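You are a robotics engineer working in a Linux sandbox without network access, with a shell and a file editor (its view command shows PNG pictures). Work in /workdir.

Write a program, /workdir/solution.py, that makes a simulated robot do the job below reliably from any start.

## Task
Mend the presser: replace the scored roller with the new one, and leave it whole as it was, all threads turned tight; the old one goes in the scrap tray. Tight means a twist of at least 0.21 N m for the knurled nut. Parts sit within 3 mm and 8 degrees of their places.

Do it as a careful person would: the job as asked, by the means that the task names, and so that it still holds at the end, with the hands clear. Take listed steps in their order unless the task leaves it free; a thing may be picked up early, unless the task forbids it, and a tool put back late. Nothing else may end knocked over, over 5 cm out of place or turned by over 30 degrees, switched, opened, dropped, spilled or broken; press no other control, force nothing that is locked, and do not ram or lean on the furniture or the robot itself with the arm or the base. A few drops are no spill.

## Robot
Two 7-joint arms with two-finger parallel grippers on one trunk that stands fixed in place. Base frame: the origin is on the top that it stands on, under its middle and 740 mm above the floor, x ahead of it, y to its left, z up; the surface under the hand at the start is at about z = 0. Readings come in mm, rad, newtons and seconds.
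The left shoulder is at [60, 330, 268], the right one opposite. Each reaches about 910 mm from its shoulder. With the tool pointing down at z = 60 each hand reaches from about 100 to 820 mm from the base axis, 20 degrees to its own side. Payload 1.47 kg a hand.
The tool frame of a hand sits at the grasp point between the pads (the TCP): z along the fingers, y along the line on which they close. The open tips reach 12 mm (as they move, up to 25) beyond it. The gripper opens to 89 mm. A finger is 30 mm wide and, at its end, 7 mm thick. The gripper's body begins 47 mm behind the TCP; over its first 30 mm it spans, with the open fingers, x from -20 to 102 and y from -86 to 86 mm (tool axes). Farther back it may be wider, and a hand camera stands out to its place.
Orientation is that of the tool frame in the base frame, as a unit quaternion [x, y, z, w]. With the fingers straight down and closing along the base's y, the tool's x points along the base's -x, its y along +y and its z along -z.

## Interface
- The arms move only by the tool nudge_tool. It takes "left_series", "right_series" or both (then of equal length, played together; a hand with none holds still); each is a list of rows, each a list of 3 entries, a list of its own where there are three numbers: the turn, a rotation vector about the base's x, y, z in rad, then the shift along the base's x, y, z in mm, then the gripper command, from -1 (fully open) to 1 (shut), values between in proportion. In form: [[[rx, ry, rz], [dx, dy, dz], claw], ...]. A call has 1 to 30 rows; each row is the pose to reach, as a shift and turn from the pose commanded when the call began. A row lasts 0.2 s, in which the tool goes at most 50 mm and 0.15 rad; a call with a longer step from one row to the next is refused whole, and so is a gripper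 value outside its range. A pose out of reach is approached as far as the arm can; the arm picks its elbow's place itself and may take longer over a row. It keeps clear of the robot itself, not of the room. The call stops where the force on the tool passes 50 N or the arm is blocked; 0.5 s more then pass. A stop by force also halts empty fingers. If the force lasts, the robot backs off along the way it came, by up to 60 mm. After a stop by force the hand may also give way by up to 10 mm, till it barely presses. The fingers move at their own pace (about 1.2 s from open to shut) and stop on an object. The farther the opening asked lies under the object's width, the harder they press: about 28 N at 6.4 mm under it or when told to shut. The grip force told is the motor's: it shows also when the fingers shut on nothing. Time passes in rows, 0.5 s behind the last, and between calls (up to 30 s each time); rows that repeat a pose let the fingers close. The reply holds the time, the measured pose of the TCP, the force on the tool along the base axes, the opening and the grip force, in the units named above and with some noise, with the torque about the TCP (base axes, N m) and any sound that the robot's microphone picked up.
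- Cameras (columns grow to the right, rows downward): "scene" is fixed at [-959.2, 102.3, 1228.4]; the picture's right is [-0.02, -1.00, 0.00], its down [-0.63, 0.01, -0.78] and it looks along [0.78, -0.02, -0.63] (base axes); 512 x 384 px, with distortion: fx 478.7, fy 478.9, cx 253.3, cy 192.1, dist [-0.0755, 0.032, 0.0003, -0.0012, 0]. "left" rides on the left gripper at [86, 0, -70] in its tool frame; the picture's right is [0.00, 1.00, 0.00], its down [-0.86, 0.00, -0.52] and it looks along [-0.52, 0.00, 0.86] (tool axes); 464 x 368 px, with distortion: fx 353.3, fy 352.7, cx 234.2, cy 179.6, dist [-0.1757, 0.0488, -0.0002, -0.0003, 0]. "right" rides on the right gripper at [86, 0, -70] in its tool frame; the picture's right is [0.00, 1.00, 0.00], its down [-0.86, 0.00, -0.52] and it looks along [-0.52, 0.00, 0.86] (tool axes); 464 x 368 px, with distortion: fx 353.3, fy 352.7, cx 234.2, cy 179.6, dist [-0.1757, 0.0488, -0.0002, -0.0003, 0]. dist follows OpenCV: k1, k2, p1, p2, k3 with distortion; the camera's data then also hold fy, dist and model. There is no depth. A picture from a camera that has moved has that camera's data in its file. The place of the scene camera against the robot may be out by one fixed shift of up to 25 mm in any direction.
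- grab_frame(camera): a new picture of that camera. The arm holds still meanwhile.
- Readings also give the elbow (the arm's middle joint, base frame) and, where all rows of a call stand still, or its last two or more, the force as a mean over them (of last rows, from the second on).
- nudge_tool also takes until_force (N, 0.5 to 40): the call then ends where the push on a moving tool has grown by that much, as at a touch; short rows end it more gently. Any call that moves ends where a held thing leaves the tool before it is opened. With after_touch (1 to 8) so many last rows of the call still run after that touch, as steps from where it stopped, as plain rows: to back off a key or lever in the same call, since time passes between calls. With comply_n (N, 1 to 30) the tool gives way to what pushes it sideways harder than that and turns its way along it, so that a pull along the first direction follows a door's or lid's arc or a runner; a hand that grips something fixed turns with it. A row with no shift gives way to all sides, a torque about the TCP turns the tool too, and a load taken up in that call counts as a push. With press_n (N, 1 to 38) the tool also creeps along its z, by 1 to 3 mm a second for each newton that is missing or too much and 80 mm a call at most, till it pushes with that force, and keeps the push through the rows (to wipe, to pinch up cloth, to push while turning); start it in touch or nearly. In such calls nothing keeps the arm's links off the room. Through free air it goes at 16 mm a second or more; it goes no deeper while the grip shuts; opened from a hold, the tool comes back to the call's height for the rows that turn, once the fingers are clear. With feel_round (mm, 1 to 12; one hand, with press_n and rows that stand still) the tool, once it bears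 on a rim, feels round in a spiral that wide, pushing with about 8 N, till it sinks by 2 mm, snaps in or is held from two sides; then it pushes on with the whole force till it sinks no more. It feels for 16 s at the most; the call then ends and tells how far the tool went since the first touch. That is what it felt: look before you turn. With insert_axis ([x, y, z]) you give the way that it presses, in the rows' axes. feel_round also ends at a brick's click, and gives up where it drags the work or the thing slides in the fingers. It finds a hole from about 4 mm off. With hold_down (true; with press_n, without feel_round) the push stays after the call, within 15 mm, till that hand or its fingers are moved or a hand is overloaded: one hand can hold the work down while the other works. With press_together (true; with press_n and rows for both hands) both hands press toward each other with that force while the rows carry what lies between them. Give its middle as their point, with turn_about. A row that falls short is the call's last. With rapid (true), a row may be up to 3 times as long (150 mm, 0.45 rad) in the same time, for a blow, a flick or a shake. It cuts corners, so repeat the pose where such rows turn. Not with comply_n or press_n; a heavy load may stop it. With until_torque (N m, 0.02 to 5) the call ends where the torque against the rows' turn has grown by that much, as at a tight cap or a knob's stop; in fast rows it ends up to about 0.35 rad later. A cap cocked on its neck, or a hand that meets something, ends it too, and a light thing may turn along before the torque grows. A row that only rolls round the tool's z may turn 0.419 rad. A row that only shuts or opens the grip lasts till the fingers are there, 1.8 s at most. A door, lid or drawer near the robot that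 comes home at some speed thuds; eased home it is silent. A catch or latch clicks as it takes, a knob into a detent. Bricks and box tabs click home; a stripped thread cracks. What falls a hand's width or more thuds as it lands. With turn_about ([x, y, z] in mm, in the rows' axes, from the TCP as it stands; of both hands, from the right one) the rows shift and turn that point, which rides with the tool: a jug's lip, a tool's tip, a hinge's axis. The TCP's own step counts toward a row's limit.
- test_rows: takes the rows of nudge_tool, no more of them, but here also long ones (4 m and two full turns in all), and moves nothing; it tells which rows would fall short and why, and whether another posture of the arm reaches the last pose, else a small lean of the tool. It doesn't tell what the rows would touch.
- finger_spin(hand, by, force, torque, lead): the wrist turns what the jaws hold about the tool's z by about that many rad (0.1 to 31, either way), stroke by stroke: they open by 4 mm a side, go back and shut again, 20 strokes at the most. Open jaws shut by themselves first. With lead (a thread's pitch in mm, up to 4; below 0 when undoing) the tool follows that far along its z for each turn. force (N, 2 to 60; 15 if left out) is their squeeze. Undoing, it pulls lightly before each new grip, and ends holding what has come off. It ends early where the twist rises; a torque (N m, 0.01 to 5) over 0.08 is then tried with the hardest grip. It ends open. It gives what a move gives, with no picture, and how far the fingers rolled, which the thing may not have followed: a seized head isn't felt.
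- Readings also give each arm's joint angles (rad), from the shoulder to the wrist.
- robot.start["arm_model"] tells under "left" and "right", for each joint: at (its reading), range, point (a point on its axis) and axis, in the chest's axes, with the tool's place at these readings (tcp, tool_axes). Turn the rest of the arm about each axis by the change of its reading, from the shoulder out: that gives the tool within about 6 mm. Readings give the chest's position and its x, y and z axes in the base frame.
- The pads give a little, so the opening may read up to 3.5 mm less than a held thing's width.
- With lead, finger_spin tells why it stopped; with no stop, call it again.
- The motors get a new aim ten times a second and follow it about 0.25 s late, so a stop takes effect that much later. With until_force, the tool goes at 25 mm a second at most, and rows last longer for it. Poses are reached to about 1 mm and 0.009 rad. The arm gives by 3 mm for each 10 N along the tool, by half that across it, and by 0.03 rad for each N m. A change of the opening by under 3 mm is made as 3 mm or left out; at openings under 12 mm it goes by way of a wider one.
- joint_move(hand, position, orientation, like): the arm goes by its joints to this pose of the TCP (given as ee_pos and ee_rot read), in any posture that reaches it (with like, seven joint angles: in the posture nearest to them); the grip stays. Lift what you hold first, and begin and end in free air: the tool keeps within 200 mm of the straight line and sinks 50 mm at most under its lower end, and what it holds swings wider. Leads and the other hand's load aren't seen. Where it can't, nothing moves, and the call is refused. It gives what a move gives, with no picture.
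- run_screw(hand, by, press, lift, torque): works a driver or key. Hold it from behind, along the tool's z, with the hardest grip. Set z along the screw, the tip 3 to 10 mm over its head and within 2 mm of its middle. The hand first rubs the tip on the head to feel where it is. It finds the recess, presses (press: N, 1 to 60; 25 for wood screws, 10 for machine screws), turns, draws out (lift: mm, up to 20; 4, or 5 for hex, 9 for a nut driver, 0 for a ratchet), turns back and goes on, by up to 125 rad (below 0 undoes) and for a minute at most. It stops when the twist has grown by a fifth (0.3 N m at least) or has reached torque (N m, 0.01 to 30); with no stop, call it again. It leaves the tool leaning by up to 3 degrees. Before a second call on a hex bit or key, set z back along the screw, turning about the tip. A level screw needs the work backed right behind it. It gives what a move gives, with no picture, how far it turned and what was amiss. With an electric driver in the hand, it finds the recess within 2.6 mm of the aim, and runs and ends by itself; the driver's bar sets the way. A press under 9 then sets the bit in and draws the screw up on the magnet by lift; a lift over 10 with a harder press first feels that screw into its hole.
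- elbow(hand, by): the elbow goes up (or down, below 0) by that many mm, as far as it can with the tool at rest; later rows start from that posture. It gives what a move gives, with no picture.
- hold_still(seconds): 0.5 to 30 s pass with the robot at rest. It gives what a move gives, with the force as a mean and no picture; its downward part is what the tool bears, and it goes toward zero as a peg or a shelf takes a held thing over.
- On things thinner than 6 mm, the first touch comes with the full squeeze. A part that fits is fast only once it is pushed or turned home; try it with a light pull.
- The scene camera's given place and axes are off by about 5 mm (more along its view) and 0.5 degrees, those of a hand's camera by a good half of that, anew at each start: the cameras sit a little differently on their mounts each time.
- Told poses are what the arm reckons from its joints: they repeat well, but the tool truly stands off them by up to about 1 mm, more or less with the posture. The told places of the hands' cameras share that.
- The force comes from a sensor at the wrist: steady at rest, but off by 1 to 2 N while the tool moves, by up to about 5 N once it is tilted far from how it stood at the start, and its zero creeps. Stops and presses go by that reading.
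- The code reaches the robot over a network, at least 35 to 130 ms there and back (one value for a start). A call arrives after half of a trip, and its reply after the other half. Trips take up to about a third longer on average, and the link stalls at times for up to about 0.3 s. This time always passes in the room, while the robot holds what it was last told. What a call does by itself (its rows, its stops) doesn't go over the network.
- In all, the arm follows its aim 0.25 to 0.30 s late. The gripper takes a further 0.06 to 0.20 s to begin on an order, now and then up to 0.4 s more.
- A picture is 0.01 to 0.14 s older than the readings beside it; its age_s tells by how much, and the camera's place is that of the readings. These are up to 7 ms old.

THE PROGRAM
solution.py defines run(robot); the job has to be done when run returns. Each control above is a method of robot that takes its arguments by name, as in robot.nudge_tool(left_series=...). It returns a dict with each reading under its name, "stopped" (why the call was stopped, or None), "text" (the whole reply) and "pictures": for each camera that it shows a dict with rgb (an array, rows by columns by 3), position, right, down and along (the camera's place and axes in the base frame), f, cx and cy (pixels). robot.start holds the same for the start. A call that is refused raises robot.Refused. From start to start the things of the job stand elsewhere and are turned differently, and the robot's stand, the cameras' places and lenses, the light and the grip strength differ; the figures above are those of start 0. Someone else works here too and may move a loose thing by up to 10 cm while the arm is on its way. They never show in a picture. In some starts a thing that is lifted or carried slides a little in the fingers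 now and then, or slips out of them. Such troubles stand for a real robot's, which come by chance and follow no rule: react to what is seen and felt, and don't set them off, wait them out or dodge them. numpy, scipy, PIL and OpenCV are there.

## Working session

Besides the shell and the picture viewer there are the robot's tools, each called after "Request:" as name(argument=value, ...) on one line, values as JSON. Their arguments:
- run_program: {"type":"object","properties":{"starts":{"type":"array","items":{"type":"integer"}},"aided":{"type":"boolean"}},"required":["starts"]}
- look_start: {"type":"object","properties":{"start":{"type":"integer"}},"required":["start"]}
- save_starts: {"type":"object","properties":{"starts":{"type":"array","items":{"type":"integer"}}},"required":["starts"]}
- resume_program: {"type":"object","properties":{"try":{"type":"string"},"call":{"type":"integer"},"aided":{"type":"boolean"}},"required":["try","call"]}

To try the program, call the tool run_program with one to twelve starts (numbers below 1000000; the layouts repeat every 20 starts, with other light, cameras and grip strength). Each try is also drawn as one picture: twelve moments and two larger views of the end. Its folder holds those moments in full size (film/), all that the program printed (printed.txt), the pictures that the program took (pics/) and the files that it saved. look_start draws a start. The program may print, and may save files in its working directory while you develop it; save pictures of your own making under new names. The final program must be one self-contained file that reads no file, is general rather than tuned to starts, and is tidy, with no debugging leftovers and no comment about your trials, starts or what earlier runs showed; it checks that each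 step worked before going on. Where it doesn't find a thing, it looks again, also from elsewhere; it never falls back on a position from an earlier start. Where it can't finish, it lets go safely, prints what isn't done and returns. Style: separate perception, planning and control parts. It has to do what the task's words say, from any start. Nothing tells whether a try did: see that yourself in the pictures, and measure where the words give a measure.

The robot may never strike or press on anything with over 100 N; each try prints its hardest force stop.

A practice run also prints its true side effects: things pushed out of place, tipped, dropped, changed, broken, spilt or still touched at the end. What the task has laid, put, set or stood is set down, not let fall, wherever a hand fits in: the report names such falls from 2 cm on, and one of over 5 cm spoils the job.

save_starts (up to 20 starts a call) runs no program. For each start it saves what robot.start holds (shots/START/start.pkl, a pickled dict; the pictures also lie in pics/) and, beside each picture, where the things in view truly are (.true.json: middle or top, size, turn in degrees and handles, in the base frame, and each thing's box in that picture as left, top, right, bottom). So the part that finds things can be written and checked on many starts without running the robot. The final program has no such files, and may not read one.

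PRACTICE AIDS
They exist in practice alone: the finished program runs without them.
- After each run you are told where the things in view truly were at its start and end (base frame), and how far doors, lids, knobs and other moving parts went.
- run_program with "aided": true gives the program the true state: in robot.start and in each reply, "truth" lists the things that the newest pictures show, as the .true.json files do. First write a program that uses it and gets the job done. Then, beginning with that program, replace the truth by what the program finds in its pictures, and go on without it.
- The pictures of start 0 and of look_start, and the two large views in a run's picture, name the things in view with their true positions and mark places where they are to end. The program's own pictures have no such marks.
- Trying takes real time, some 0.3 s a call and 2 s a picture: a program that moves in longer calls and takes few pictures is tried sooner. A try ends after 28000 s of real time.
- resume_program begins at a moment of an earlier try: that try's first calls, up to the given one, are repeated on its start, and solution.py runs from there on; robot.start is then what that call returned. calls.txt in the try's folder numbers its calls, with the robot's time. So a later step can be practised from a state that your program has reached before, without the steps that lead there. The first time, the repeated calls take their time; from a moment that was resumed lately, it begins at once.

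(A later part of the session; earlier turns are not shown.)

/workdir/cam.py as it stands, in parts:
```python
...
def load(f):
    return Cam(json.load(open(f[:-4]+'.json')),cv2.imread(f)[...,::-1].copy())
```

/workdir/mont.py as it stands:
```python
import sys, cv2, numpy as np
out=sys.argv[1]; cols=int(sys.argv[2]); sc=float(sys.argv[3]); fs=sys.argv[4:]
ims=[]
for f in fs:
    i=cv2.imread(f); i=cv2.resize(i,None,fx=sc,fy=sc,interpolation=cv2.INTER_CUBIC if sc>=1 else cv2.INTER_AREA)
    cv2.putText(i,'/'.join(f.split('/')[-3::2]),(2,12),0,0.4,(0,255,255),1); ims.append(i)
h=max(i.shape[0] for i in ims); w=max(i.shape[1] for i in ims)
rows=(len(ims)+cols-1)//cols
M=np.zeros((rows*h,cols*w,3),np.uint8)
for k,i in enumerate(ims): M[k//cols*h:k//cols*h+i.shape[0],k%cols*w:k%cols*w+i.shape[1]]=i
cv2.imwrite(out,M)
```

```bash
cd /workdir; cat runs/009*/printed.txt | grep -v '!!' | sed 's/| joint angles[^|]*//; s/the force on the tool changed.*//' | cut -c1-450; tail -1 runs/009*/calls.txt;  fs=($(ls runs/008_start0/pics/*.png | grep -v 000_)); echo ${#fs[@]}; python3 mont.py pics/m.png 4 0.75 ${fs[@]:0:16}
```

```text
model True
clock: 427.5 | ee_pos: [259.7, 81.1, 175.8] | wrist_force: [-0.7, -1.4, 1.4] | ft_torque: [0.02, 0.04, 0.01] | grip_width: 32.0 | grip_force: 28.0 
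clock: 493.3 | ee_pos: [259.3, 81.1, 168.0] | wrist_force: [0.1, -0.2, -0.3] | mean force: [0.13, -0.14, -0.27] | ft_torque: [0.04, 0.01, 0.01] | grip_width: 48.0 | grip_force: 0.0 | fingers rolled: 18.326 | strokes: 7
   truth knurled nut ([259.0, 81.0, 149.0], 72.0, 0) tcp [259.3  81.1 168. ]
clock: 557.1 | ee_pos: [259.1, 80.5, 164.9] | wrist_force: [-0.1, 0.0, -0.3] | mean force: [-0.14, -0.06, -0.33] | ft_torque: [0.03, -0.01, 0.01] | grip_width: 48.0 | grip_force: 0.0 | fingers rolled: 15.708 | strokes: 6
   truth knurled nut ([259.0, 81.0, 145.0], -108.0, 0) tcp [259.1  80.5 164.9]
clock: 604.8 | ee_pos: [258.9, 80.9, 163.6] | wrist_force: [-0.1, -0.3, -0.2] | mean force: [-0.07, -0.28, -0.33] | ft_torque: [0.06, -0.02, 0.01] | grip_width: 48.0 | grip_force: 0.0 | fingers rolled: 6.562 | strokes: 5 | stopped: the twist at the wrist rose to the torque asked for
   truth knurled nut ([259.0, 81.0, 144.0], -111.0, 0) tcp [258.9  80.9 163.6]
{'stopped': 'the twist at the wrist rose to the torque asked for', 'clock': 604.8, 'fingers rolled': 6.562, 'strokes': 5, 'pictures': {}}
grip clock: 606.3 | ee_pos: [259.0, 80.9, 163.5] | wrist_force: [0.4, -0.7, 0.1] | mean force: [-0.04, -0.32, -0.25] | ft_torque: [0.2, 0.41, 0.12] | grip_width: 30.4 | grip_force: 28.1 
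   truth knurled nut ([259.0, 81.0, 144.0], -111.0, 0) tcp [259.   80.9 163.5]
0 [-0.07, 0.0, 0.37] [0.825, 0.566, 0.001, 0.002] ([259.0, 81.0, 144.0], -111.0, 0)
   truth knurled nut ([259.0, 81.0, 144.0], -111.0, 0) tcp [259.   80.8 163.5]
grip clock: 608.5 | ee_pos: [259.0, 80.8, 163.5] | wrist_force: [0.0, -0.2, -0.4] | mean force: [0.04, -0.31, -0.29] | ft_torque: [0.05, 0.02, 0.01] | grip_width: 54.7 | grip_force: 0.0 
   truth knurled nut ([259.0, 81.0, 144.0], -111.0, 0) tcp [259.2  80.6 223. ]
195 609.6 s grab_frame
25
```

View /workdir/pics/m.png

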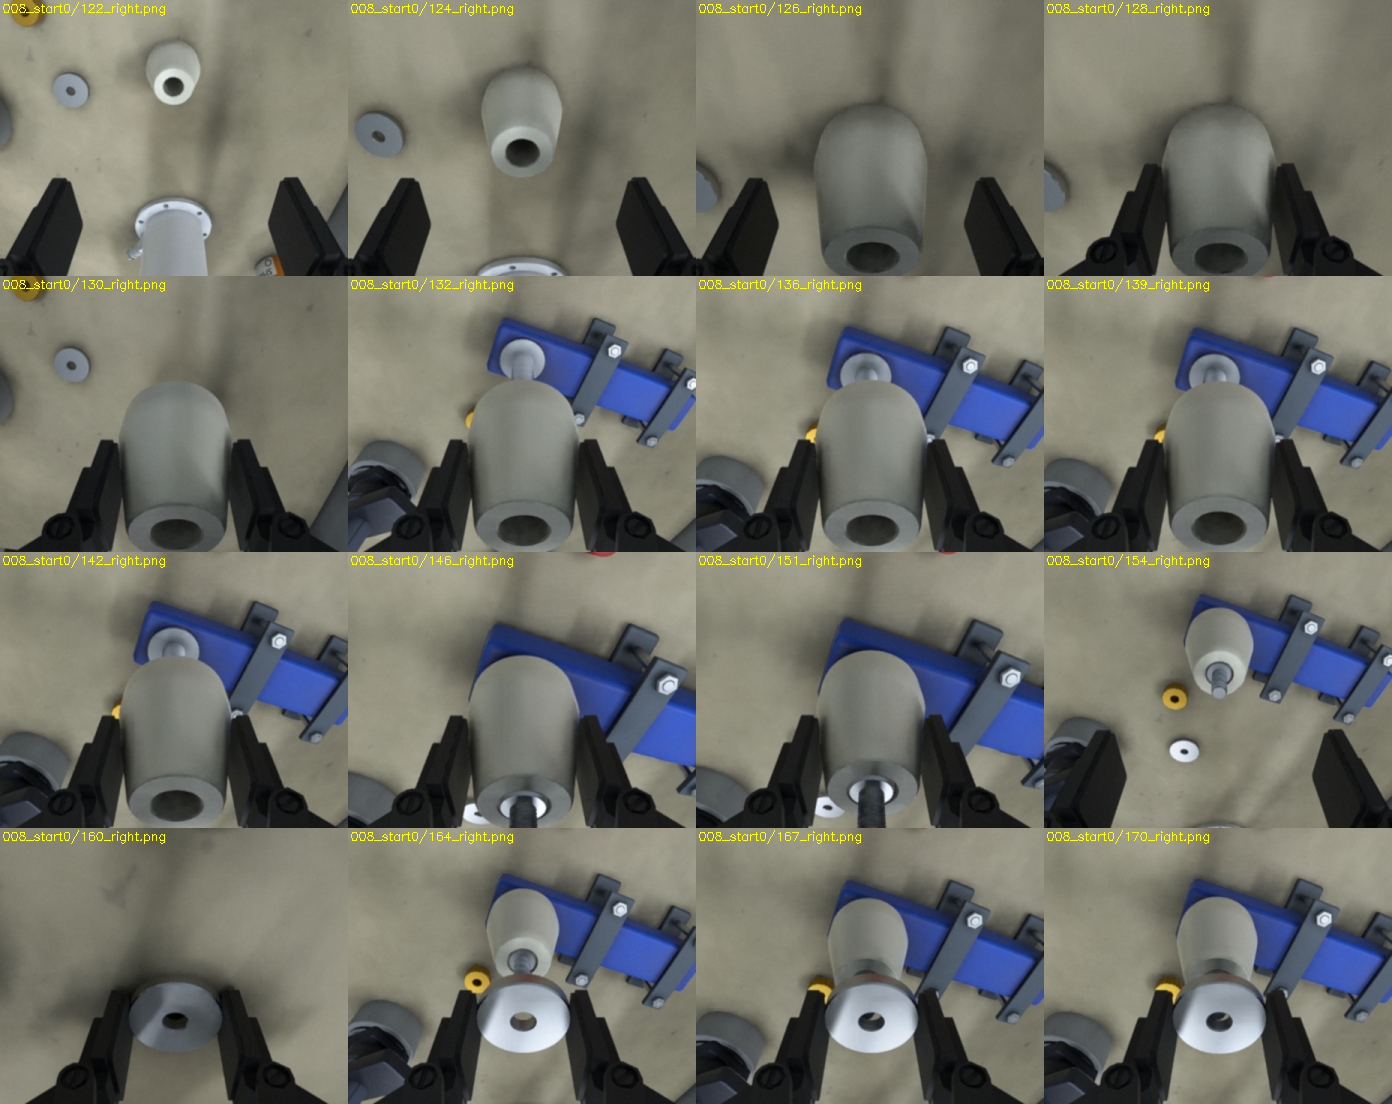

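```bash
mkdir -p /workdir/src; cd /workdir; cat > src/tmp_core.py <<'E'
import numpy as np, cv2
from scipy.optimize import least_squares
from scipy.spatial.transform import Rotation
def wrap(a): return (a+np.pi)%(2*np.pi)-np.pi
def unit(a): return np.array([np.cos(a),np.sin(a)])
def tool_axes(heading,lean=0.):
    c,s=unit(heading)
    return np.array([[c,s,0],[s,-c,0],[0,0,-1.]])@Rotation.from_rotvec([0,lean,0]).as_matrix()
class Kin:
    def __init__(s,st,side):
        m=st['arm_model'][side]; ch=np.array(st['chest position'])
        s.at=np.array(m['at']); s.pt=np.array(m['point'])+ch; s.ax=np.array(m['axis'])
        s.tcp=np.array(m['tcp'])+ch; s.R=np.array(m['tool_axes']).T; s.sg=s.ax[0,2]
    def fk(s,q):
        R=np.eye(3); t=np.zeros(3)
        for a,p,d in zip(s.ax,s.pt,np.array(q)-s.at):
            Rj=Rotation.from_rotvec(a*d).as_matrix(); t=t+R@(p-Rj@p); R=R@Rj
        return R@s.tcp+t,R@s.R
    def ik(s,p,R,az,rel):
        def f(x):
            a,B=s.fk(np.insert(x,2,0))
            return np.r_[(a-p)/300,Rotation.from_matrix(B@R.T).as_rotvec()]
        return np.insert(least_squares(f,[s.sg*az,-0.3,2.0,0,1.3,-s.sg*rel]).x,2,0)
def short(o,side):
    t=' | '.join(l for l in o['text'].split('\n') if not l.startswith(('right' if side=='left' else 'left','chest')) and not any(k in l for k in ('elbow','ee_rot','allow')))
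    return t.replace(side+'_','')
def tr(o,name):
    for t in o.get('truth',[]):
        if t['name']==name: return t
def cl(w): return 1-2*w/88.8
class Arm:
    def __init__(s,robot,side):
        st=robot.start
        s.r=robot; s.side=side; s.base=np.array([60,330 if side=='left' else -330.]); s.claw=-1 if st[side+'_grip_force']<5 else 1
        s.K=Kin(st,side); s.sync(st)
    def sync(s,o):
        s.o=o; s.p=np.array(o[s.side+'_ee_pos'],float); s.R=Rotation.from_quat(o[s.side+'_ee_rot']).as_matrix()
    @property
    def h(s): return np.arctan2(s.R[0,1],-s.R[1,1])
    @property
    def lean(s): return np.arcsin(s.R[2,0])
    @property
    def at(s): return np.array(s.o[s.side+'_ee_pos'])
    @property
    def w(s): return s.o[s.side+'_grip_width']
    def az(s,p): return np.arctan2(p[1]-s.base[1],p[0]-s.base[0])
    def play(s,poses,**kw):
        for k in range(0,len(poses),20):
            ch=poses[k:k+20]
            rows=[[Rotation.from_matrix(R@s.R.T).as_rotvec().tolist(),(p-s.p).tolist(),float(s.claw)] for p,R in ch]
            o=s.o=s.r.nudge_tool(**{s.side+'_series':rows},**kw)
            if o['stopped'] or 'out of reach' in o['text']:
                s.sync(o); print('  !!',short(o,s.side))
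                if not kw: raise RuntimeError('stop')
                return o
            s.p,s.R=ch[-1]
            if 'press_n' in kw: s.sync(o)
        return o
    def line(s,p,step=35,**kw):
        p=np.array(p,float); n=int(max(1,np.ceil(np.linalg.norm(p-s.p)/step)))
        return s.play([(s.p+(p-s.p)*t,s.R) for t in np.arange(1,n+1)/n],**kw)
    def arc(s,p,rel=0,lean=0,step=35):
        p=np.array(p,float)
        a=np.array([np.hypot(*(s.p[:2]-s.base)),s.az(s.p),s.p[2],wrap(s.h-s.az(s.p)),s.lean]); b=np.array([np.hypot(*(p[:2]-s.base)),s.az(p),p[2],rel,lean]); d=b-a
        n=int(max(1,np.ceil(np.linalg.norm([d[0],d[1]*max(a[0],b[0]),d[2]])/step),np.ceil(np.hypot(d[1]+d[3],d[4])/.13)))
        P=[a+d*t for t in np.arange(1,n+1)/n]
        return s.play([(np.r_[s.base+r*unit(z),y],tool_axes(z+e,l)) for r,z,y,e,l in P])
    def grip(s,c):
        s.claw=c; return s.play([(s.p,s.R)])
    def touch(s,dz,f=4,step=2):
        return s.line(s.p-[0,0,dz],step=step,until_force=f)
    def pic(s,tag):
        o=s.r.grab_frame(camera=s.side)
        import pickle
        d=dict(o['pictures'][s.side]); d.update(tag=tag,side=s.side,truth=o.get('truth'),pos=s.at,rot=s.o[s.side+'_ee_rot'],w=s.w,q=s.o[s.side+'_joint angles'])
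        SHOTS.append(d); pickle.dump(SHOTS,open('shots.pkl','wb'))
        return o
    def jm(s,p,rel=0,lean=0):
        p=np.array(p,float); R=tool_axes(s.az(p)+rel,lean); q=s.K.ik(p,R,s.az(p),rel)
        s.o=s.r.joint_move(hand=s.side,position=p.tolist(),orientation=Rotation.from_matrix(R).as_quat().tolist(),like=q.tolist()); s.p=p; s.R=R
        if s.o['stopped']: print('jm',short(s.o,s.side))
SHOTS=[]
def hand_points(w):
    P=[]
    def box(x0,x1,y0,y1,z):
        for x in np.linspace(x0,x1,int((x1-x0)/12)+2):
            for y in np.linspace(y0,y1,int((y1-y0)/12)+2): P.append((x,y,z)); P.append((x,-y,z))
    box(-15,15,w/2,w/2+12,24); box(-15,15,w/2,w/2+30,-12); box(-20,20,0,w/2+42,-30); box(-20,102,0,45,-47); box(-42,115,0,50,-77)
    return np.array(P)
def clearance(obst,p,h,w):
    P=hand_points(w)@tool_axes(h).T+p; best=1e9
    for c,half,yaw,rad,top in obst:
        d=P[:,:2]-c; u=unit(yaw); l=np.abs(np.c_[d@u,d@[-u[1],u[0]]])-half
        flat=np.linalg.norm(np.maximum(l,0),axis=1)+np.minimum(l.max(1),0)-rad
        best=min(best,np.maximum(flat,P[:,2]-top).min())
    return best
E
cat src/tmp_core.py > solution.py; cat >> solution.py <<'E'
def run(robot):
    st=robot.start
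    L=Arm(robot,'left'); R=Arm(robot,'right')
    idle={L:[235,400,450],R:[235,-400,450]}
    for A in (L,R):
        A.line([A.p[0],A.p[1],450]); A.jm(idle[A])
    for A,views in ((L,[(340,400),(250,150)]),(R,[(190,-110),(330,20)])):
        for v in views:
            A.arc([*v,420],0,0.54); o=A.pic('survey')
        if A is L: A.arc(idle[A])
    nut=tr(o,'knurled nut'); ax=np.array(nut['centre'][:2]); beam=np.radians(nut['yaw']+90)
    for z,rel in ((300,0),(215,0),(215,-2.1),(215,2.1),(215,0),(180,0)):
        R.arc([*ax,z],rel); o=R.pic('nut')
    R.line([*ax,235])
    ro=np.array(tr(o,'roller')['centre'][:2]); print('roller',ro,tr(st,'roller'))
    obst=[(ax,(0,0),0,30,153),(ax+100*unit(beam),(135,50),beam,0,70),(np.zeros(2),(0,0),0,47,50),(np.array([-15,0]),(90,30),0,0,110),(R.base,(0,0),0,65,400),(L.base,(0,0),0,65,400)]
    for k in range(4):
        rels=np.radians(np.arange(-150,151,10))
        c=[clearance(obst,np.r_[ro,38],R.az(ro)+r,89) for r in rels]
        i=np.argmin([-min(x,25)+5*abs(r) for x,r in zip(c,rels)]); rel=rels[i]; print('rel',rel,'clear',c[i])
        R.arc([*ro,235],rel); o=R.pic('roller')
        r2=np.array(tr(o,'roller')['centre'][:2])
        if np.linalg.norm(r2-ro)<2:
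            R.line([*ro,130]); o=R.pic('roller'); r2=np.array(tr(o,'roller')['centre'][:2])
            if np.linalg.norm(r2-ro)<2:
                R.line([*ro,38],step=5,until_force=6); o=R.pic('roller_low'); r2=np.array(tr(o,'roller')['centre'][:2])
                if np.linalg.norm(r2-ro)<2: break
        print('MOVED',ro,r2,'tcp',R.at,R.o['clock']); ro=r2; R.line([*R.p[:2],235])
    def rep(tag):
        o=R.pic(tag); t=tr(o,'roller'); print(tag,R.o['clock'],'w',R.w,R.o['right_grip_force'],'rel',np.round((np.array(t['centre'])-R.at)@R.R,1),'tilt',t['tilt'],t['centre'])
    R.grip(1); rep('held')
    R.line([*ro,80],step=15); rep('held')
    R.line([*ro,235],step=25); rep('held')
    R.arc([*ax,235],0); rep('held')
    R.o=robot.hold_still(seconds=5); rep('held')
    R.arc([*ro,235],rel); rep('held')
    R.line([*ro,70],step=25); R.touch(40,step=4); rep('held')
    R.grip(-1); R.line([*ro,235]); rep('after'); R.arc(idle[R])
    for z,rel in ((215,0),(215,-2.1),(215,2.1),(215,0)):
        L.arc([*ax,z],rel); o=L.pic('nut')
    L.line([*ax,235]); t=tr(o,'scrap tray')['centre']
    L.arc([t[0],t[1],300]); o=L.pic('tray'); print('tray',t,tr(o,'scrap tray')['centre'])
E
```

```text
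(no output)
```

Request:
run_program(starts=[0,1,2,3,4,5,6,7,8,9], aided=true)

```text
start 0: the program ran to its end; ended at 103 s after 64 calls; force stops 0; side effects: none; picture: runs/010_start0/film.png
truly, at the start (base frame, mm): roller middle [239.0, -132.0, 35.0], turned 88.0 degrees; retaining washer middle [259.0, 81.0, 131.0], turned -135.0 degrees; knurled nut middle [259.0, 81.0, 144.0], turned -135.0 degrees; scored roller middle [259.0, 81.0, 91.0], turned -135.0 degrees; scrap top [363.0, 221.0, 4.0], turned -151.0 degrees; scrap tray middle [363.0, 221.0, 20.0], turned -151.0 degrees; leaflet middle [688.0, 175.0, 133.0], turned -137.0 degrees
truly, at the end (base frame, mm): roller middle [238.0, -132.0, 35.0], turned 89.0 degrees; retaining washer middle [259.0, 81.0, 131.0], turned -135.0 degrees; knurled nut middle [259.0, 81.0, 144.0], turned -135.0 degrees; scored roller middle [259.0, 81.0, 91.0], turned -135.0 degrees; scrap top [363.0, 221.0, 4.0], turned -151.0 degrees; scrap tray middle [363.0, 221.0, 20.0], turned -151.0 degrees; leaflet middle [688.0, 175.0, 133.0], turned -137.0 degrees
roller [ 239. -132.] {'name': 'roller', 'centre': [239.0, -132.0, 35.0], 'size': [58.0, 58.0, 70.0], 'yaw': 88.0, 'tilt': 0, 'foot_top_z': [0.0, 70.0]}
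rel 1.0471975511965976 clear 28.212498600716486
held 54.3 w 57.3 27.6 rel [ 0.4 -0.7  3.5] tilt 0 [238.0, -132.0, 35.0]
held 55.6 w 57.3 27.3 rel [ 0.  -0.1  3.1] tilt 0 [239.0, -132.0, 77.0]
held 57.7 w 57.3 27.3 rel [ 0.5 -0.   3.1] tilt 0 [239.0, -132.0, 232.0]
held 59.9 w 57.3 27.4 rel [ 0.  -0.1  3.8] tilt 0 [259.0, 82.0, 231.0]
held 65.5 w 57.3 27.2 rel [0.  0.  3.1] tilt 0 [259.0, 81.0, 232.0]
held 67.8 w 57.3 27.9 rel [0.4 0.1 2.8] tilt 0 [239.0, -132.0, 232.0]
  !! clock: 72.4 | ee_pos: [238.9, -131.8, 38.2] | wrist_force: [-0.5, 0.1, 0.7] | ft_torque: [-0.06, 0.04, 0.0] | grip_width: 56.8 | grip_force: 27.7 | joint angles: [0.227, -0.305, 0.733, 2.944, 0.461, 0.475, -1.363] | stopped in row 10 (right hand): the force on the tool changed by as much as was asked; the commanded pose now lies on the row's line, as far along as the tool got
held 72.4 w 56.8 27.7 rel [ 0.1 -0.9  3.2] tilt 0 [238.0, -132.0, 35.0]
after 75.8 w 88.3 0.1 rel [  0.8   0.5 200.4] tilt 0 [238.0, -132.0, 35.0]
tray [363.0, 221.0, 20.0] [363.0, 221.0, 20.0]

start 1: the program crashed; ended at 51 s after 36 calls; force stops 0; side effects: none; picture: runs/010_start1/film.png
truly, at the start (base frame, mm): roller middle [116.0, -169.0, 35.0], turned -19.0 degrees; retaining washer middle [188.0, 10.0, 131.0], turned -135.0 degrees; knurled nut middle [188.0, 10.0, 144.0], turned -135.0 degrees; scored roller middle [188.0, 10.0, 91.0], turned -135.0 degrees; scrap top [309.0, 215.0, 4.0], turned -119.0 degrees; leaflet middle [521.0, 99.0, 133.0], turned -136.0 degrees; scrap tray middle [309.0, 215.0, 20.0], turned -119.0 degrees
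truly, at the end (base frame, mm): roller middle [116.0, -169.0, 35.0], turned -19.0 degrees; retaining washer middle [188.0, 10.0, 131.0], turned -135.0 degrees; knurled nut middle [188.0, 10.0, 144.0], turned -135.0 degrees; scored roller middle [188.0, 10.0, 91.0], turned -135.0 degrees; scrap top [309.0, 215.0, 4.0], turned -119.0 degrees; scrap tray middle [309.0, 215.0, 20.0], turned -119.0 degrees
roller [ 116. -169.] {'name': 'roller', 'centre': [116.0, -169.0, 35.0], 'size': [58.0, 58.0, 70.0], 'yaw': -19.0, 'tilt': 0, 'foot_top_z': [0.0, 70.0]}
rel 0.5235987755982988 clear 29.522455951489814
  !! clock: 48.0 | ee_pos: [117.7, -170.8, 109.8] | wrist_force: [-0.3, 0.7, 0.2] | ft_torque: [-0.09, -0.05, -0.01] | grip_width: 88.8 | grip_force: 0.0 | joint angles: [1.475, -1.204, -0.36, 3.163, -0.36, 1.189, -0.267] | the right forearm leant on something, up to 38 N | head pan, tilt: [0.04, 1.171] | hardest press of base, trunk or arm so far: 37 N | stops so far: 1 | stopped in row 6 (right hand): the arm was blocked (forearm on something outside); the commanded pose is now the measured one
held 50.1 w 0.0 22.9 rel [ 2.3 -0.8 75.2] tilt 0 [116.0, -169.0, 35.0]
  !! clock: 51.1 | ee_pos: [120.4, -174.0, 108.4] | wrist_force: [0.0, 0.2, -0.1] | ft_torque: [-0.02, 0.01, 0.0] | grip_width: 0.0 | grip_force: 22.6 | joint angles: [1.48, -1.194, -0.382, 3.159, -0.386, 1.197, -0.248] | the right forearm leant on something, up to 56 N | head pan, tilt: [0.04, 1.171] | hardest press of base, trunk or arm so far: 55 N | stops so far: 2 | stopped in row 2 (right hand): the arm was blocked (forearm on something outside); the commanded pose is now the measured one
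Traceback (most recent call last):
  File "solution.py", line 128, in run
    R.line([*ro,80],step=15); rep('held')
    ~~~~~~^^^^^^^^^^^^^^^^^^
  File "solution.py", line 61, in line
    return s.play([(s.p+(p-s.p)*t,s.R) for t in np.arange(1,n+1)/n],**kw)
           ~~~~~~^^^^^^^^^^^^^^^^^^^^^^^^^^^^^^^^^^^^^^^^^^^^^^^^^^^^^^^^
  File "solution.py", line 54, in play
    if not kw: raise RuntimeError('stop')
               ^^^^^^^^^^^^^^^^^^^^^^^^^^
RuntimeError: stop

start 2: the program crashed; ended at 52 s after 38 calls; force stops 0; side effects: none; picture: runs/010_start2/film.png
truly, at the start (base frame, mm): roller middle [147.0, -152.0, 35.0], turned 127.0 degrees; retaining washer middle [188.0, 10.0, 131.0], turned -135.0 degrees; knurled nut middle [188.0, 10.0, 144.0], turned -135.0 degrees; scored roller middle [188.0, 10.0, 91.0], turned -135.0 degrees; scrap top [214.0, 188.0, 4.0], turned -149.0 degrees; leaflet middle [555.0, 41.0, 133.0], turned -146.0 degrees; scrap tray middle [214.0, 188.0, 20.0], turned -149.0 degrees
truly, at the end (base frame, mm): roller middle [146.0, -151.0, 35.0], turned 127.0 degrees; retaining washer middle [188.0, 10.0, 131.0], turned -135.0 degrees; knurled nut middle [188.0, 10.0, 144.0], turned -135.0 degrees; scored roller middle [188.0, 10.0, 91.0], turned -135.0 degrees; scrap top [214.0, 188.0, 4.0], turned -149.0 degrees; scrap tray middle [214.0, 188.0, 20.0], turned -149.0 degrees
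roller [ 147. -152.] {'name': 'roller', 'centre': [147.0, -152.0, 35.0], 'size': [58.0, 58.0, 70.0], 'yaw': 127.0, 'tilt': 0, 'foot_top_z': [0.0, 70.0]}
rel 0.0 clear 15.0
  !! clock: 46.6 | ee_pos: [149.1, -155.5, 127.3] | wrist_force: [0.0, 0.1, -0.2] | ft_torque: [-0.01, 0.0, -0.01] | grip_width: 88.7 | grip_force: 0.1 | joint angles: [1.597, -1.098, -0.565, 3.035, -0.541, 1.199, 0.431] | the right forearm leant on something, up to 41 N | hardest press of base, trunk or arm so far: 39 N | stops so far: 1 | stopped in row 1 (right hand): the arm was blocked (forearm on something outside); the commanded pose is now the measured one
held 48.7 w 0.0 22.8 rel [ 2.2 -3.7 92.6] tilt 0 [147.0, -152.0, 35.0]
held 50.1 w 0.0 22.2 rel [ 1.2 -1.3 59.7] tilt 0 [152.0, -144.0, 35.0]
  !! clock: 52.4 | ee_pos: [149.1, -155.0, 140.2] | wrist_force: [-0.2, 0.0, -0.1] | ft_torque: [-0.01, -0.03, 0.0] | grip_width: 0.0 | grip_force: 22.5 | joint angles: [1.573, -1.084, -0.48, 3.007, -0.471, 1.225, 0.415] | the right forearm leant on something, up to 48 N | hardest press of base, trunk or arm so far: 46 N | stops so far: 2 | stopped in row 5 (right hand): the arm was blocked (forearm on something outside); the commanded pose is now the measured one
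Traceback (most recent call last):
  File "solution.py", line 129, in run
    R.line([*ro,235],step=25); rep('held')
    ~~~~~~^^^^^^^^^^^^^^^^^^^
  File "solution.py", line 61, in line
    return s.play([(s.p+(p-s.p)*t,s.R) for t in np.arange(1,n+1)/n],**kw)
           ~~~~~~^^^^^^^^^^^^^^^^^^^^^^^^^^^^^^^^^^^^^^^^^^^^^^^^^^^^^^^^
  File "solution.py", line 54, in play
    if not kw: raise RuntimeError('stop')
               ^^^^^^^^^^^^^^^^^^^^^^^^^^
RuntimeError: stop

start 3: the program ran to its end; ended at 115 s after 68 calls; force stops 0; side effects: none; picture: runs/010_start3/film.png
truly, at the start (base frame, mm): roller middle [39.0, -100.0, 35.0], turned 76.0 degrees; retaining washer middle [188.0, 10.0, 131.0], turned -135.0 degrees; knurled nut middle [188.0, 10.0, 144.0], turned -135.0 degrees; scored roller middle [188.0, 10.0, 91.0], turned -135.0 degrees; scrap top [249.0, 219.0, 4.0], turned -143.0 degrees; scrap tray middle [249.0, 219.0, 20.0], turned -143.0 degrees; leaflet middle [589.0, 151.0, 133.0], turned -155.0 degrees
truly, at the end (base frame, mm): roller middle [39.0, -100.0, 35.0], turned 76.0 degrees; retaining washer middle [188.0, 10.0, 131.0], turned -135.0 degrees; knurled nut middle [188.0, 10.0, 144.0], turned -135.0 degrees; scored roller middle [188.0, 10.0, 91.0], turned -135.0 degrees; scrap top [249.0, 219.0, 4.0], turned -143.0 degrees; scrap tray middle [249.0, 219.0, 20.0], turned -143.0 degrees; leaflet middle [589.0, 151.0, 133.0], turned -155.0 degrees
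roller [  39. -100.] {'name': 'roller', 'centre': [39.0, -100.0, 35.0], 'size': [58.0, 58.0, 70.0], 'yaw': 76.0, 'tilt': 0, 'foot_top_z': [0.0, 70.0]}
rel 2.6179938779914944 clear 10.90893064384096
held 55.1 w 56.9 27.5 rel [ 0.1 -0.2  2.9] tilt 0 [39.0, -100.0, 35.0]
held 56.3 w 56.9 27.5 rel [-0.2  0.2  2.2] tilt 0 [39.0, -100.0, 78.0]
held 58.5 w 56.9 27.4 rel [-0.2  0.3  2.6] tilt 0 [39.0, -100.0, 233.0]
held 64.4 w 56.9 27.5 rel [ 0.8 -0.6  2.3] tilt 0 [188.0, 11.0, 232.0]
held 70.0 w 56.9 27.0 rel [ 0.2 -0.3  2.4] tilt 0 [188.0, 10.0, 232.0]
held 76.0 w 56.9 27.7 rel [ 0.  -0.4  3.1] tilt 0 [39.0, -100.0, 232.0]
  !! clock: 80.6 | ee_pos: [38.9, -99.6, 37.6] | wrist_force: [0.2, -0.1, 0.0] | ft_torque: [0.07, 0.08, 0.0] | grip_width: 56.9 | grip_force: 27.1 | joint angles: [1.422, -0.408, 0.347, 3.079, 0.298, 0.464, -2.8] | head pan, tilt: [-0.054, 1.232] | stopped in row 10 (right hand): the force on the tool changed by as much as was asked; the commanded pose now lies on the row's line, as far along as the tool got
held 80.6 w 56.9 27.1 rel [ 0.3 -0.3  2.6] tilt 0 [39.0, -100.0, 35.0]
after 83.8 w 88.8 0.0 rel [ -0.6   0.7 199.7] tilt 0 [39.0, -100.0, 35.0]
tray [249.0, 219.0, 20.0] [249.0, 219.0, 20.0]

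start 4: the program ran to its end; ended at 101 s after 64 calls; force stops 0; side effects: none; picture: runs/010_start4/film.png
truly, at the start (base frame, mm): roller middle [190.0, -135.0, 35.0], turned 150.0 degrees; retaining washer middle [259.0, 81.0, 131.0], turned -135.0 degrees; knurled nut middle [259.0, 81.0, 144.0], turned -135.0 degrees; scored roller middle [259.0, 81.0, 91.0], turned -135.0 degrees; scrap top [394.0, 298.0, 4.0], turned -114.0 degrees; scrap tray middle [394.0, 298.0, 20.0], turned -114.0 degrees
truly, at the end (base frame, mm): roller middle [190.0, -135.0, 35.0], turned 150.0 degrees; retaining washer middle [259.0, 81.0, 131.0], turned -135.0 degrees; knurled nut middle [259.0, 81.0, 144.0], turned -135.0 degrees; scored roller middle [259.0, 81.0, 91.0], turned -135.0 degrees; scrap top [394.0, 298.0, 4.0], turned -114.0 degrees; scrap tray middle [394.0, 298.0, 20.0], turned -114.0 degrees; leaflet middle [688.0, 129.0, 133.0], turned -122.0 degrees
roller [ 190. -135.] {'name': 'roller', 'centre': [190.0, -135.0, 35.0], 'size': [58.0, 58.0, 70.0], 'yaw': 150.0, 'tilt': 0, 'foot_top_z': [0.0, 70.0]}
rel 0.0 clear 42.6809776364739
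held 53.1 w 58.1 27.6 rel [ 0.1 -0.1  3. ] tilt 0 [190.0, -135.0, 35.0]
held 54.4 w 58.1 26.9 rel [-0.1 -0.   2.9] tilt 0 [190.0, -135.0, 77.0]
held 56.5 w 58.1 27.7 rel [-0.3  0.4  2.8] tilt 0 [190.0, -136.0, 232.0]
held 58.7 w 58.1 27.4 rel [-0.5 -0.2  2.6] tilt 0 [259.0, 81.0, 232.0]
held 64.4 w 58.1 27.3 rel [-0.9  0.1  2.7] tilt 0 [259.0, 80.0, 232.0]
held 66.5 w 58.1 26.9 rel [0.  0.2 3. ] tilt 0 [190.0, -135.0, 231.0]
  !! clock: 71.2 | ee_pos: [190.8, -134.6, 37.9] | wrist_force: [-0.1, -0.2, -0.1] | ft_torque: [-0.03, -0.03, 0.01] | grip_width: 58.1 | grip_force: 27.5 | joint angles: [0.454, -0.447, 0.724, 3.042, 0.609, 0.527, -0.398] | stopped in row 10 (right hand): the force on the tool changed by as much as was asked; the commanded pose now lies on the row's line, as far along as the tool got
held 71.2 w 58.1 27.5 rel [-0.8 -0.4  2.9] tilt 0 [190.0, -135.0, 35.0]
after 74.6 w 88.7 0.1 rel [  0.9   0.6 200.4] tilt 0 [190.0, -135.0, 35.0]
tray [394.0, 298.0, 20.0] [394.0, 298.0, 20.0]

start 5: the program ran to its end; ended at 103 s after 65 calls; force stops 0; side effects: none; picture: runs/010_start5/film.png
truly, at the start (base frame, mm): roller middle [205.0, 115.0, 35.0], turned 179.0 degrees; retaining washer middle [188.0, 10.0, 131.0], turned -135.0 degrees; knurled nut middle [188.0, 10.0, 144.0], turned -135.0 degrees; scored roller middle [188.0, 10.0, 91.0], turned -135.0 degrees; scrap top [403.0, 191.0, 4.0], turned -136.0 degrees; scrap tray middle [403.0, 191.0, 20.0], turned -136.0 degrees; leaflet middle [632.0, 78.0, 133.0], turned -129.0 degrees
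truly, at the end (base frame, mm): roller middle [205.0, 115.0, 35.0], turned 178.0 degrees; retaining washer middle [188.0, 10.0, 131.0], turned -135.0 degrees; knurled nut middle [188.0, 10.0, 144.0], turned -135.0 degrees; scored roller middle [188.0, 10.0, 91.0], turned -135.0 degrees; scrap top [403.0, 191.0, 4.0], turned -136.0 degrees; scrap tray middle [403.0, 191.0, 20.0], turned -136.0 degrees; leaflet middle [632.0, 78.0, 133.0], turned -129.0 degrees
roller [205. 115.] {'name': 'roller', 'centre': [205.0, 115.0, 35.0], 'size': [58.0, 58.0, 70.0], 'yaw': 179.0, 'tilt': 0, 'foot_top_z': [0.0, 70.0]}
rel 0.0 clear 24.847309398731166
held 51.2 w 56.2 27.1 rel [-0.2  0.2  3. ] tilt 0 [205.0, 115.0, 35.0]
held 52.5 w 56.2 27.0 rel [-0.   0.2  3. ] tilt 0 [205.0, 115.0, 77.0]
held 54.7 w 56.2 27.6 rel [-0.6 -0.1  3. ] tilt 0 [205.0, 114.0, 232.0]
held 56.2 w 56.2 28.3 rel [ 0.2 -0.1  2.8] tilt 0 [188.0, 10.0, 232.0]
held 61.8 w 56.2 27.4 rel [ 0.1 -0.   3.3] tilt 0 [188.0, 10.0, 232.0]
held 63.4 w 56.2 27.4 rel [-0.1 -0.2  3.4] tilt 0 [205.0, 115.0, 232.0]
  !! clock: 68.8 | ee_pos: [205.4, 116.2, 38.1] | wrist_force: [0.2, 0.2, 0.1] | ft_torque: [0.01, 0.01, 0.01] | grip_width: 56.2 | grip_force: 27.1 | joint angles: [-0.953, -0.539, 2.203, 2.208, 0.681, 0.716, -0.48] | stopped in row 10 (right hand): the force on the tool changed by as much as was asked; the commanded pose now lies on the row's line, as far along as the tool got
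held 68.8 w 56.2 27.1 rel [-0.3 -0.3  3.1] tilt 0 [205.0, 116.0, 35.0]
after 72.7 w 88.8 0.0 rel [ 1.500e+00 -1.000e-01  1.991e+02] tilt 0 [205.0, 115.0, 35.0]
tray [403.0, 191.0, 20.0] [403.0, 191.0, 20.0]

start 6: the program crashed; ended at 54 s after 38 calls; force stops 0; side effects: none; picture: runs/010_start6/film.png
truly, at the start (base frame, mm): roller middle [103.0, -132.0, 35.0], turned -146.0 degrees; retaining washer middle [188.0, 10.0, 131.0], turned -135.0 degrees; knurled nut middle [188.0, 10.0, 144.0], turned -135.0 degrees; scored roller middle [188.0, 10.0, 91.0], turned -135.0 degrees; scrap top [323.0, 117.0, 4.0], turned -166.0 degrees; leaflet middle [574.0, 40.0, 133.0], turned -135.0 degrees; scrap tray middle [323.0, 117.0, 20.0], turned -166.0 degrees
truly, at the end (base frame, mm): roller middle [103.0, -131.0, 35.0], turned -146.0 degrees; retaining washer middle [188.0, 10.0, 131.0], turned -135.0 degrees; knurled nut middle [188.0, 10.0, 144.0], turned -135.0 degrees; scored roller middle [188.0, 10.0, 91.0], turned -135.0 degrees; scrap top [323.0, 117.0, 4.0], turned -166.0 degrees; scrap tray middle [323.0, 117.0, 20.0], turned -166.0 degrees
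roller [ 103. -132.] {'name': 'roller', 'centre': [103.0, -132.0, 35.0], 'size': [58.0, 58.0, 70.0], 'yaw': -146.0, 'tilt': 0, 'foot_top_z': [0.0, 70.0]}
rel 1.5707963267948966 clear 26.942431774285737
  !! clock: 48.2 | ee_pos: [105.0, -134.9, 127.6] | wrist_force: [0.0, -0.1, -0.4] | ft_torque: [0.02, 0.0, 0.0] | grip_width: 88.9 | grip_force: 0.0 | joint angles: [1.861, -1.068, -0.586, 3.018, -0.546, 1.187, -1.129] | the right forearm leant on something, up to 37 N | stops so far: 1 | stopped in row 1 (right hand): the arm was blocked; the commanded pose is now the measured one
held 50.2 w 0.0 23.0 rel [ 3.3  3.5 93.2] tilt 0 [103.0, -132.0, 35.0]
held 51.6 w 0.0 21.8 rel [ 1.2  1.5 59.1] tilt 0 [105.0, -124.0, 35.0]
  !! clock: 53.9 | ee_pos: [104.3, -133.5, 137.1] | wrist_force: [0.0, 0.4, -0.3] | ft_torque: [-0.06, 0.0, 0.0] | grip_width: 0.0 | grip_force: 22.9 | joint angles: [1.801, -1.042, -0.48, 3.004, -0.456, 1.183, -1.185] | the right forearm leant on something, up to 27 N | stops so far: 2 | stopped in row 5 (right hand): the arm was blocked (forearm on something outside); the commanded pose is now the measured one
Traceback (most recent call last):
  File "solution.py", line 129, in run
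    R.line([*ro,235],step=25); rep('held')
    ~~~~~~^^^^^^^^^^^^^^^^^^^
  File "solution.py", line 61, in line
    return s.play([(s.p+(p-s.p)*t,s.R) for t in np.arange(1,n+1)/n],**kw)
           ~~~~~~^^^^^^^^^^^^^^^^^^^^^^^^^^^^^^^^^^^^^^^^^^^^^^^^^^^^^^^^
  File "solution.py", line 54, in play
    if not kw: raise RuntimeError('stop')
               ^^^^^^^^^^^^^^^^^^^^^^^^^^
RuntimeError: stop

start 7: the program crashed; ended at 56 s after 38 calls; force stops 0; side effects: none; picture: runs/010_start7/film.png
truly, at the start (base frame, mm): roller middle [58.0, -144.0, 35.0], turned 129.0 degrees; retaining washer middle [188.0, 10.0, 131.0], turned -135.0 degrees; knurled nut middle [188.0, 10.0, 144.0], turned -135.0 degrees; scored roller middle [188.0, 10.0, 91.0], turned -135.0 degrees; scrap top [354.0, 105.0, 4.0], turned -95.0 degrees; scrap tray middle [354.0, 105.0, 20.0], turned -95.0 degrees; leaflet middle [642.0, 58.0, 133.0], turned -135.0 degrees
truly, at the end (base frame, mm): roller middle [58.0, -144.0, 35.0], turned 130.0 degrees; retaining washer middle [188.0, 10.0, 131.0], turned -135.0 degrees; knurled nut middle [188.0, 10.0, 144.0], turned -135.0 degrees; scored roller middle [188.0, 10.0, 91.0], turned -135.0 degrees; scrap top [354.0, 105.0, 4.0], turned -95.0 degrees; scrap tray middle [354.0, 105.0, 20.0], turned -95.0 degrees
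roller [  58. -144.] {'name': 'roller', 'centre': [58.0, -144.0, 35.0], 'size': [58.0, 58.0, 70.0], 'yaw': 129.0, 'tilt': 0, 'foot_top_z': [0.0, 70.0]}
rel 1.2217304763960306 clear 25.765255076966724
  !! clock: 50.7 | ee_pos: [59.6, -144.8, 128.8] | wrist_force: [0.2, 0.2, 0.1] | ft_torque: [-0.04, 0.03, 0.0] | grip_width: 88.8 | grip_force: 0.1 | joint angles: [1.909, -1.127, -0.407, 3.075, -0.387, 1.19, -0.915] | the right forearm leant on something, up to 46 N | stops so far: 1 | stopped in row 1 (right hand): the arm was blocked (forearm on something outside); the commanded pose is now the measured one
held 52.9 w 0.0 17.7 rel [ 1.4  0.9 93.8] tilt 0 [58.0, -144.0, 35.0]
held 54.4 w 0.0 22.1 rel [ 0.6  0.8 58.9] tilt 0 [60.0, -137.0, 35.0]
  !! clock: 55.7 | ee_pos: [59.3, -147.0, 97.2] | wrist_force: [0.2, 0.0, 0.1] | ft_torque: [0.01, 0.02, 0.0] | grip_width: 0.0 | grip_force: 18.0 | joint angles: [1.965, -1.086, -0.546, 3.136, -0.552, 1.103, -0.831] | the right forearm leant on something, up to 39 N | hardest press of base, trunk or arm so far: 35 N | stops so far: 2 | stopped in row 3 (right hand): the arm was blocked (forearm on something outside); the commanded pose is now the measured one
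Traceback (most recent call last):
  File "solution.py", line 129, in run
    R.line([*ro,235],step=25); rep('held')
    ~~~~~~^^^^^^^^^^^^^^^^^^^
  File "solution.py", line 61, in line
    return s.play([(s.p+(p-s.p)*t,s.R) for t in np.arange(1,n+1)/n],**kw)
           ~~~~~~^^^^^^^^^^^^^^^^^^^^^^^^^^^^^^^^^^^^^^^^^^^^^^^^^^^^^^^^
  File "solution.py", line 54, in play
    if not kw: raise RuntimeError('stop')
               ^^^^^^^^^^^^^^^^^^^^^^^^^^
RuntimeError: stop

start 8: the program ran to its end; ended at 105 s after 64 calls; force stops 0; side effects: none; picture: runs/010_start8/film.png
truly, at the start (base frame, mm): roller middle [93.0, -66.0, 35.0], turned 67.0 degrees; retaining washer middle [188.0, 10.0, 131.0], turned -135.0 degrees; knurled nut middle [188.0, 10.0, 144.0], turned -135.0 degrees; scored roller middle [188.0, 10.0, 91.0], turned -135.0 degrees; scrap top [410.0, 145.0, 4.0], turned -110.0 degrees; scrap tray middle [410.0, 145.0, 20.0], turned -110.0 degrees; leaflet middle [624.0, 33.0, 133.0], turned -141.0 degrees
truly, at the end (base frame, mm): roller middle [93.0, -66.0, 35.0], turned 67.0 degrees; retaining washer middle [188.0, 10.0, 131.0], turned -135.0 degrees; knurled nut middle [188.0, 10.0, 144.0], turned -135.0 degrees; scored roller middle [188.0, 10.0, 91.0], turned -135.0 degrees; scrap top [410.0, 145.0, 4.0], turned -110.0 degrees; scrap tray middle [410.0, 145.0, 20.0], turned -110.0 degrees; leaflet middle [624.0, 33.0, 133.0], turned -141.0 degrees
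roller [ 93. -66.] {'name': 'roller', 'centre': [93.0, -66.0, 35.0], 'size': [58.0, 58.0, 70.0], 'yaw': 67.0, 'tilt': 0, 'foot_top_z': [0.0, 70.0]}
rel -1.5707963267948966 clear 2.3408060725688116
held 53.7 w 56.0 27.2 rel [ 0.2 -0.   3.3] tilt 0 [93.0, -66.0, 35.0]
held 55.0 w 56.0 28.0 rel [ 0.  -0.6  2.7] tilt 0 [93.0, -66.0, 77.0]
held 57.0 w 56.0 27.9 rel [-0.1  0.   3.1] tilt 0 [93.0, -66.0, 232.0]
held 59.9 w 56.0 27.9 rel [-0.1 -0.5  2.9] tilt 0 [188.0, 10.0, 232.0]
held 65.5 w 56.0 27.0 rel [ 0.2 -0.4  3. ] tilt 0 [188.0, 10.0, 232.0]
held 68.4 w 56.0 27.6 rel [ 0.1 -0.3  3.5] tilt 0 [93.0, -66.0, 231.0]
  !! clock: 73.0 | ee_pos: [93.2, -66.0, 37.8] | wrist_force: [-0.5, 0.1, -0.3] | ft_torque: [0.0, -0.05, 0.0] | grip_width: 56.0 | grip_force: 27.7 | joint angles: [0.473, -0.487, 1.185, 2.908, 0.857, 0.611, 0.977] | stopped in row 10 (right hand): the force on the tool changed by as much as was asked; the commanded pose now lies on the row's line, as far along as the tool got
held 73.0 w 56.0 27.7 rel [-0.2  0.   2.8] tilt 0 [93.0, -66.0, 35.0]
after 76.3 w 88.7 0.1 rel [-3.000e-01 -2.000e-01  2.002e+02] tilt 0 [93.0, -66.0, 35.0]
tray [410.0, 145.0, 20.0] [410.0, 145.0, 20.0]

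start 9: the program ran to its end; ended at 99 s after 64 calls; force stops 0; side effects: none; picture: runs/010_start9/film.png
truly, at the start (base frame, mm): roller middle [237.0, -166.0, 35.0], turned -167.0 degrees; retaining washer middle [259.0, 81.0, 131.0], turned -135.0 degrees; knurled nut middle [259.0, 81.0, 144.0], turned -135.0 degrees; scored roller middle [259.0, 81.0, 91.0], turned -135.0 degrees; scrap top [443.0, 185.0, 4.0], turned -121.0 degrees; scrap tray middle [443.0, 185.0, 20.0], turned -121.0 degrees
truly, at the end (base frame, mm): roller middle [237.0, -166.0, 35.0], turned -167.0 degrees; retaining washer middle [259.0, 81.0, 131.0], turned -135.0 degrees; knurled nut middle [259.0, 81.0, 144.0], turned -135.0 degrees; scored roller middle [259.0, 81.0, 91.0], turned -135.0 degrees; scrap top [443.0, 185.0, 4.0], turned -121.0 degrees; scrap tray middle [443.0, 185.0, 20.0], turned -121.0 degrees; leaflet middle [664.0, 91.0, 133.0], turned -130.0 degrees
roller [ 237. -166.] {'name': 'roller', 'centre': [237.0, -166.0, 35.0], 'size': [58.0, 58.0, 70.0], 'yaw': -167.0, 'tilt': 0, 'foot_top_z': [0.0, 70.0]}
rel 0.0 clear 36.57146839575664
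held 51.9 w 58.0 27.5 rel [-0.3 -0.1  3.3] tilt 0 [237.0, -166.0, 35.0]
held 53.2 w 58.0 26.7 rel [-0.6 -0.3  3.7] tilt 0 [236.0, -166.0, 77.0]
held 55.3 w 58.0 26.9 rel [-0.4 -0.3  3.1] tilt 0 [236.0, -166.0, 232.0]
held 57.7 w 58.0 27.0 rel [-0.6 -0.1  3.1] tilt 0 [258.0, 81.0, 232.0]
held 63.3 w 58.0 27.4 rel [-0.2 -0.5  3. ] tilt 0 [258.0, 81.0, 232.0]
held 65.5 w 58.0 27.1 rel [-0.5 -0.3  3.4] tilt 0 [236.0, -166.0, 231.0]
  !! clock: 70.2 | ee_pos: [237.4, -165.5, 38.2] | wrist_force: [0.3, 0.4, 0.3] | ft_torque: [0.0, 0.04, 0.0] | grip_width: 58.0 | grip_force: 27.5 | joint angles: [0.161, -0.431, 0.784, 3.018, 0.627, 0.524, -0.412] | stopped in row 10 (right hand): the force on the tool changed by as much as was asked; the commanded pose now lies on the row's line, as far along as the tool got
held 70.2 w 58.0 27.5 rel [ 0.  -0.6  3.2] tilt 0 [237.0, -165.0, 35.0]
after 73.4 w 88.8 0.1 rel [  1.   -0.6 199.7] tilt 0 [237.0, -166.0, 35.0]
tray [443.0, 185.0, 20.0] [443.0, 185.0, 20.0]
```

```bash
cd /workdir; ls runs; ls runs/010*
```

```text
002_start0
003_start0
004_start0
005_start0
006_start0
007_start0
008_start0
009_start0
010_start0
010_start1
010_start2
010_start3
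010_start4
010_start5
010_start6
010_start7
010_start8
010_start9
runs/010_start0:
calls.txt
film
film.png
pics
printed.txt
shots.pkl
solution.py

runs/010_start1:
calls.txt
film
film.png
pics
printed.txt
shots.pkl
solution.py

runs/010_start2:
calls.txt
film
film.png
pics
printed.txt
shots.pkl
solution.py

runs/010_start3:
calls.txt
film
film.png
pics
printed.txt
shots.pkl
solution.py

runs/010_start4:
calls.txt
film
film.png
pics
printed.txt
shots.pkl
solution.py

runs/010_start5:
calls.txt
film
film.png
pics
printed.txt
shots.pkl
solution.py

runs/010_start6:
calls.txt
film
film.png
pics
printed.txt
shots.pkl
solution.py

runs/010_start7:
calls.txt
film
film.png
pics
printed.txt
shots.pkl
solution.py

runs/010_start8:
calls.txt
film
film.png
pics
printed.txt
shots.pkl
solution.py

runs/010_start9:
calls.txt
film
film.png
pics
printed.txt
shots.pkl
solution.py
```

```bash
cd /workdir; python3 mont.py pics/m.png 2 1.3 $(for s in 1 2 6 7; do ls runs/010_start$s/film/*.png | tail -1; done); python3 -c "
from kin import *
import pickle
np.set_printoptions(precision=0,suppress=True)
st=pickle.load(open('shots/2/start.pkl','rb')); K=Kin(st,'right')
n=np.array([.7071,-.7071,0])
for q in ([1.597, -1.098, -0.565, 3.035, -0.541, 1.199, 0.431],[1.475, -1.204, -0.36, 3.163, -0.36, 1.189, -0.267],[1.861, -1.068, -0.586, 3.018, -0.546, 1.187, -1.129],[1.909, -1.127, -0.407, 3.075, -0.387, 1.19, -0.915],[1.965, -1.086, -0.546, 3.136, -0.552, 1.103, -0.831]):
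    p,R,P=K.fk(q,True); e=P[3]; w=P[4]
    # knee: on the forearm axis (joint 5), 342.5 behind the wrist
    Rr=np.eye(3)
    for a,d in zip(K.ax[:4],(np.array(q)-K.at)[:4]): Rr=Rr@Rot.from_rotvec(a*d).as_matrix()
    knee=w-342.5*Rr@K.ax[4]
    print(P[2],e,knee,w,[round((x-[188,10,0])@n) for x in (P[2],e,knee)])
"
```

```text
[  67. -591.  402.] [  94. -570.  441.] [ 135. -547.  503.] [ 146. -229.  375.] [339, 344, 356]
[  34. -602.  373.] [  54. -587.  419.] [  84. -562.  486.] [ 111. -246.  357.] [324, 327, 330]
[ 133. -576.  409.] [ 155. -548.  448.] [ 189. -514.  509.] [ 122. -206.  376.] [376, 371, 371]
[ 148. -580.  394.] [ 160. -553.  438.] [ 181. -519.  504.] [  84. -216.  376.] [389, 379, 369]
[ 159. -570.  405.] [ 177. -540.  444.] [ 202. -496.  503.] [  86. -215.  345.] [390, 381, 368]
```

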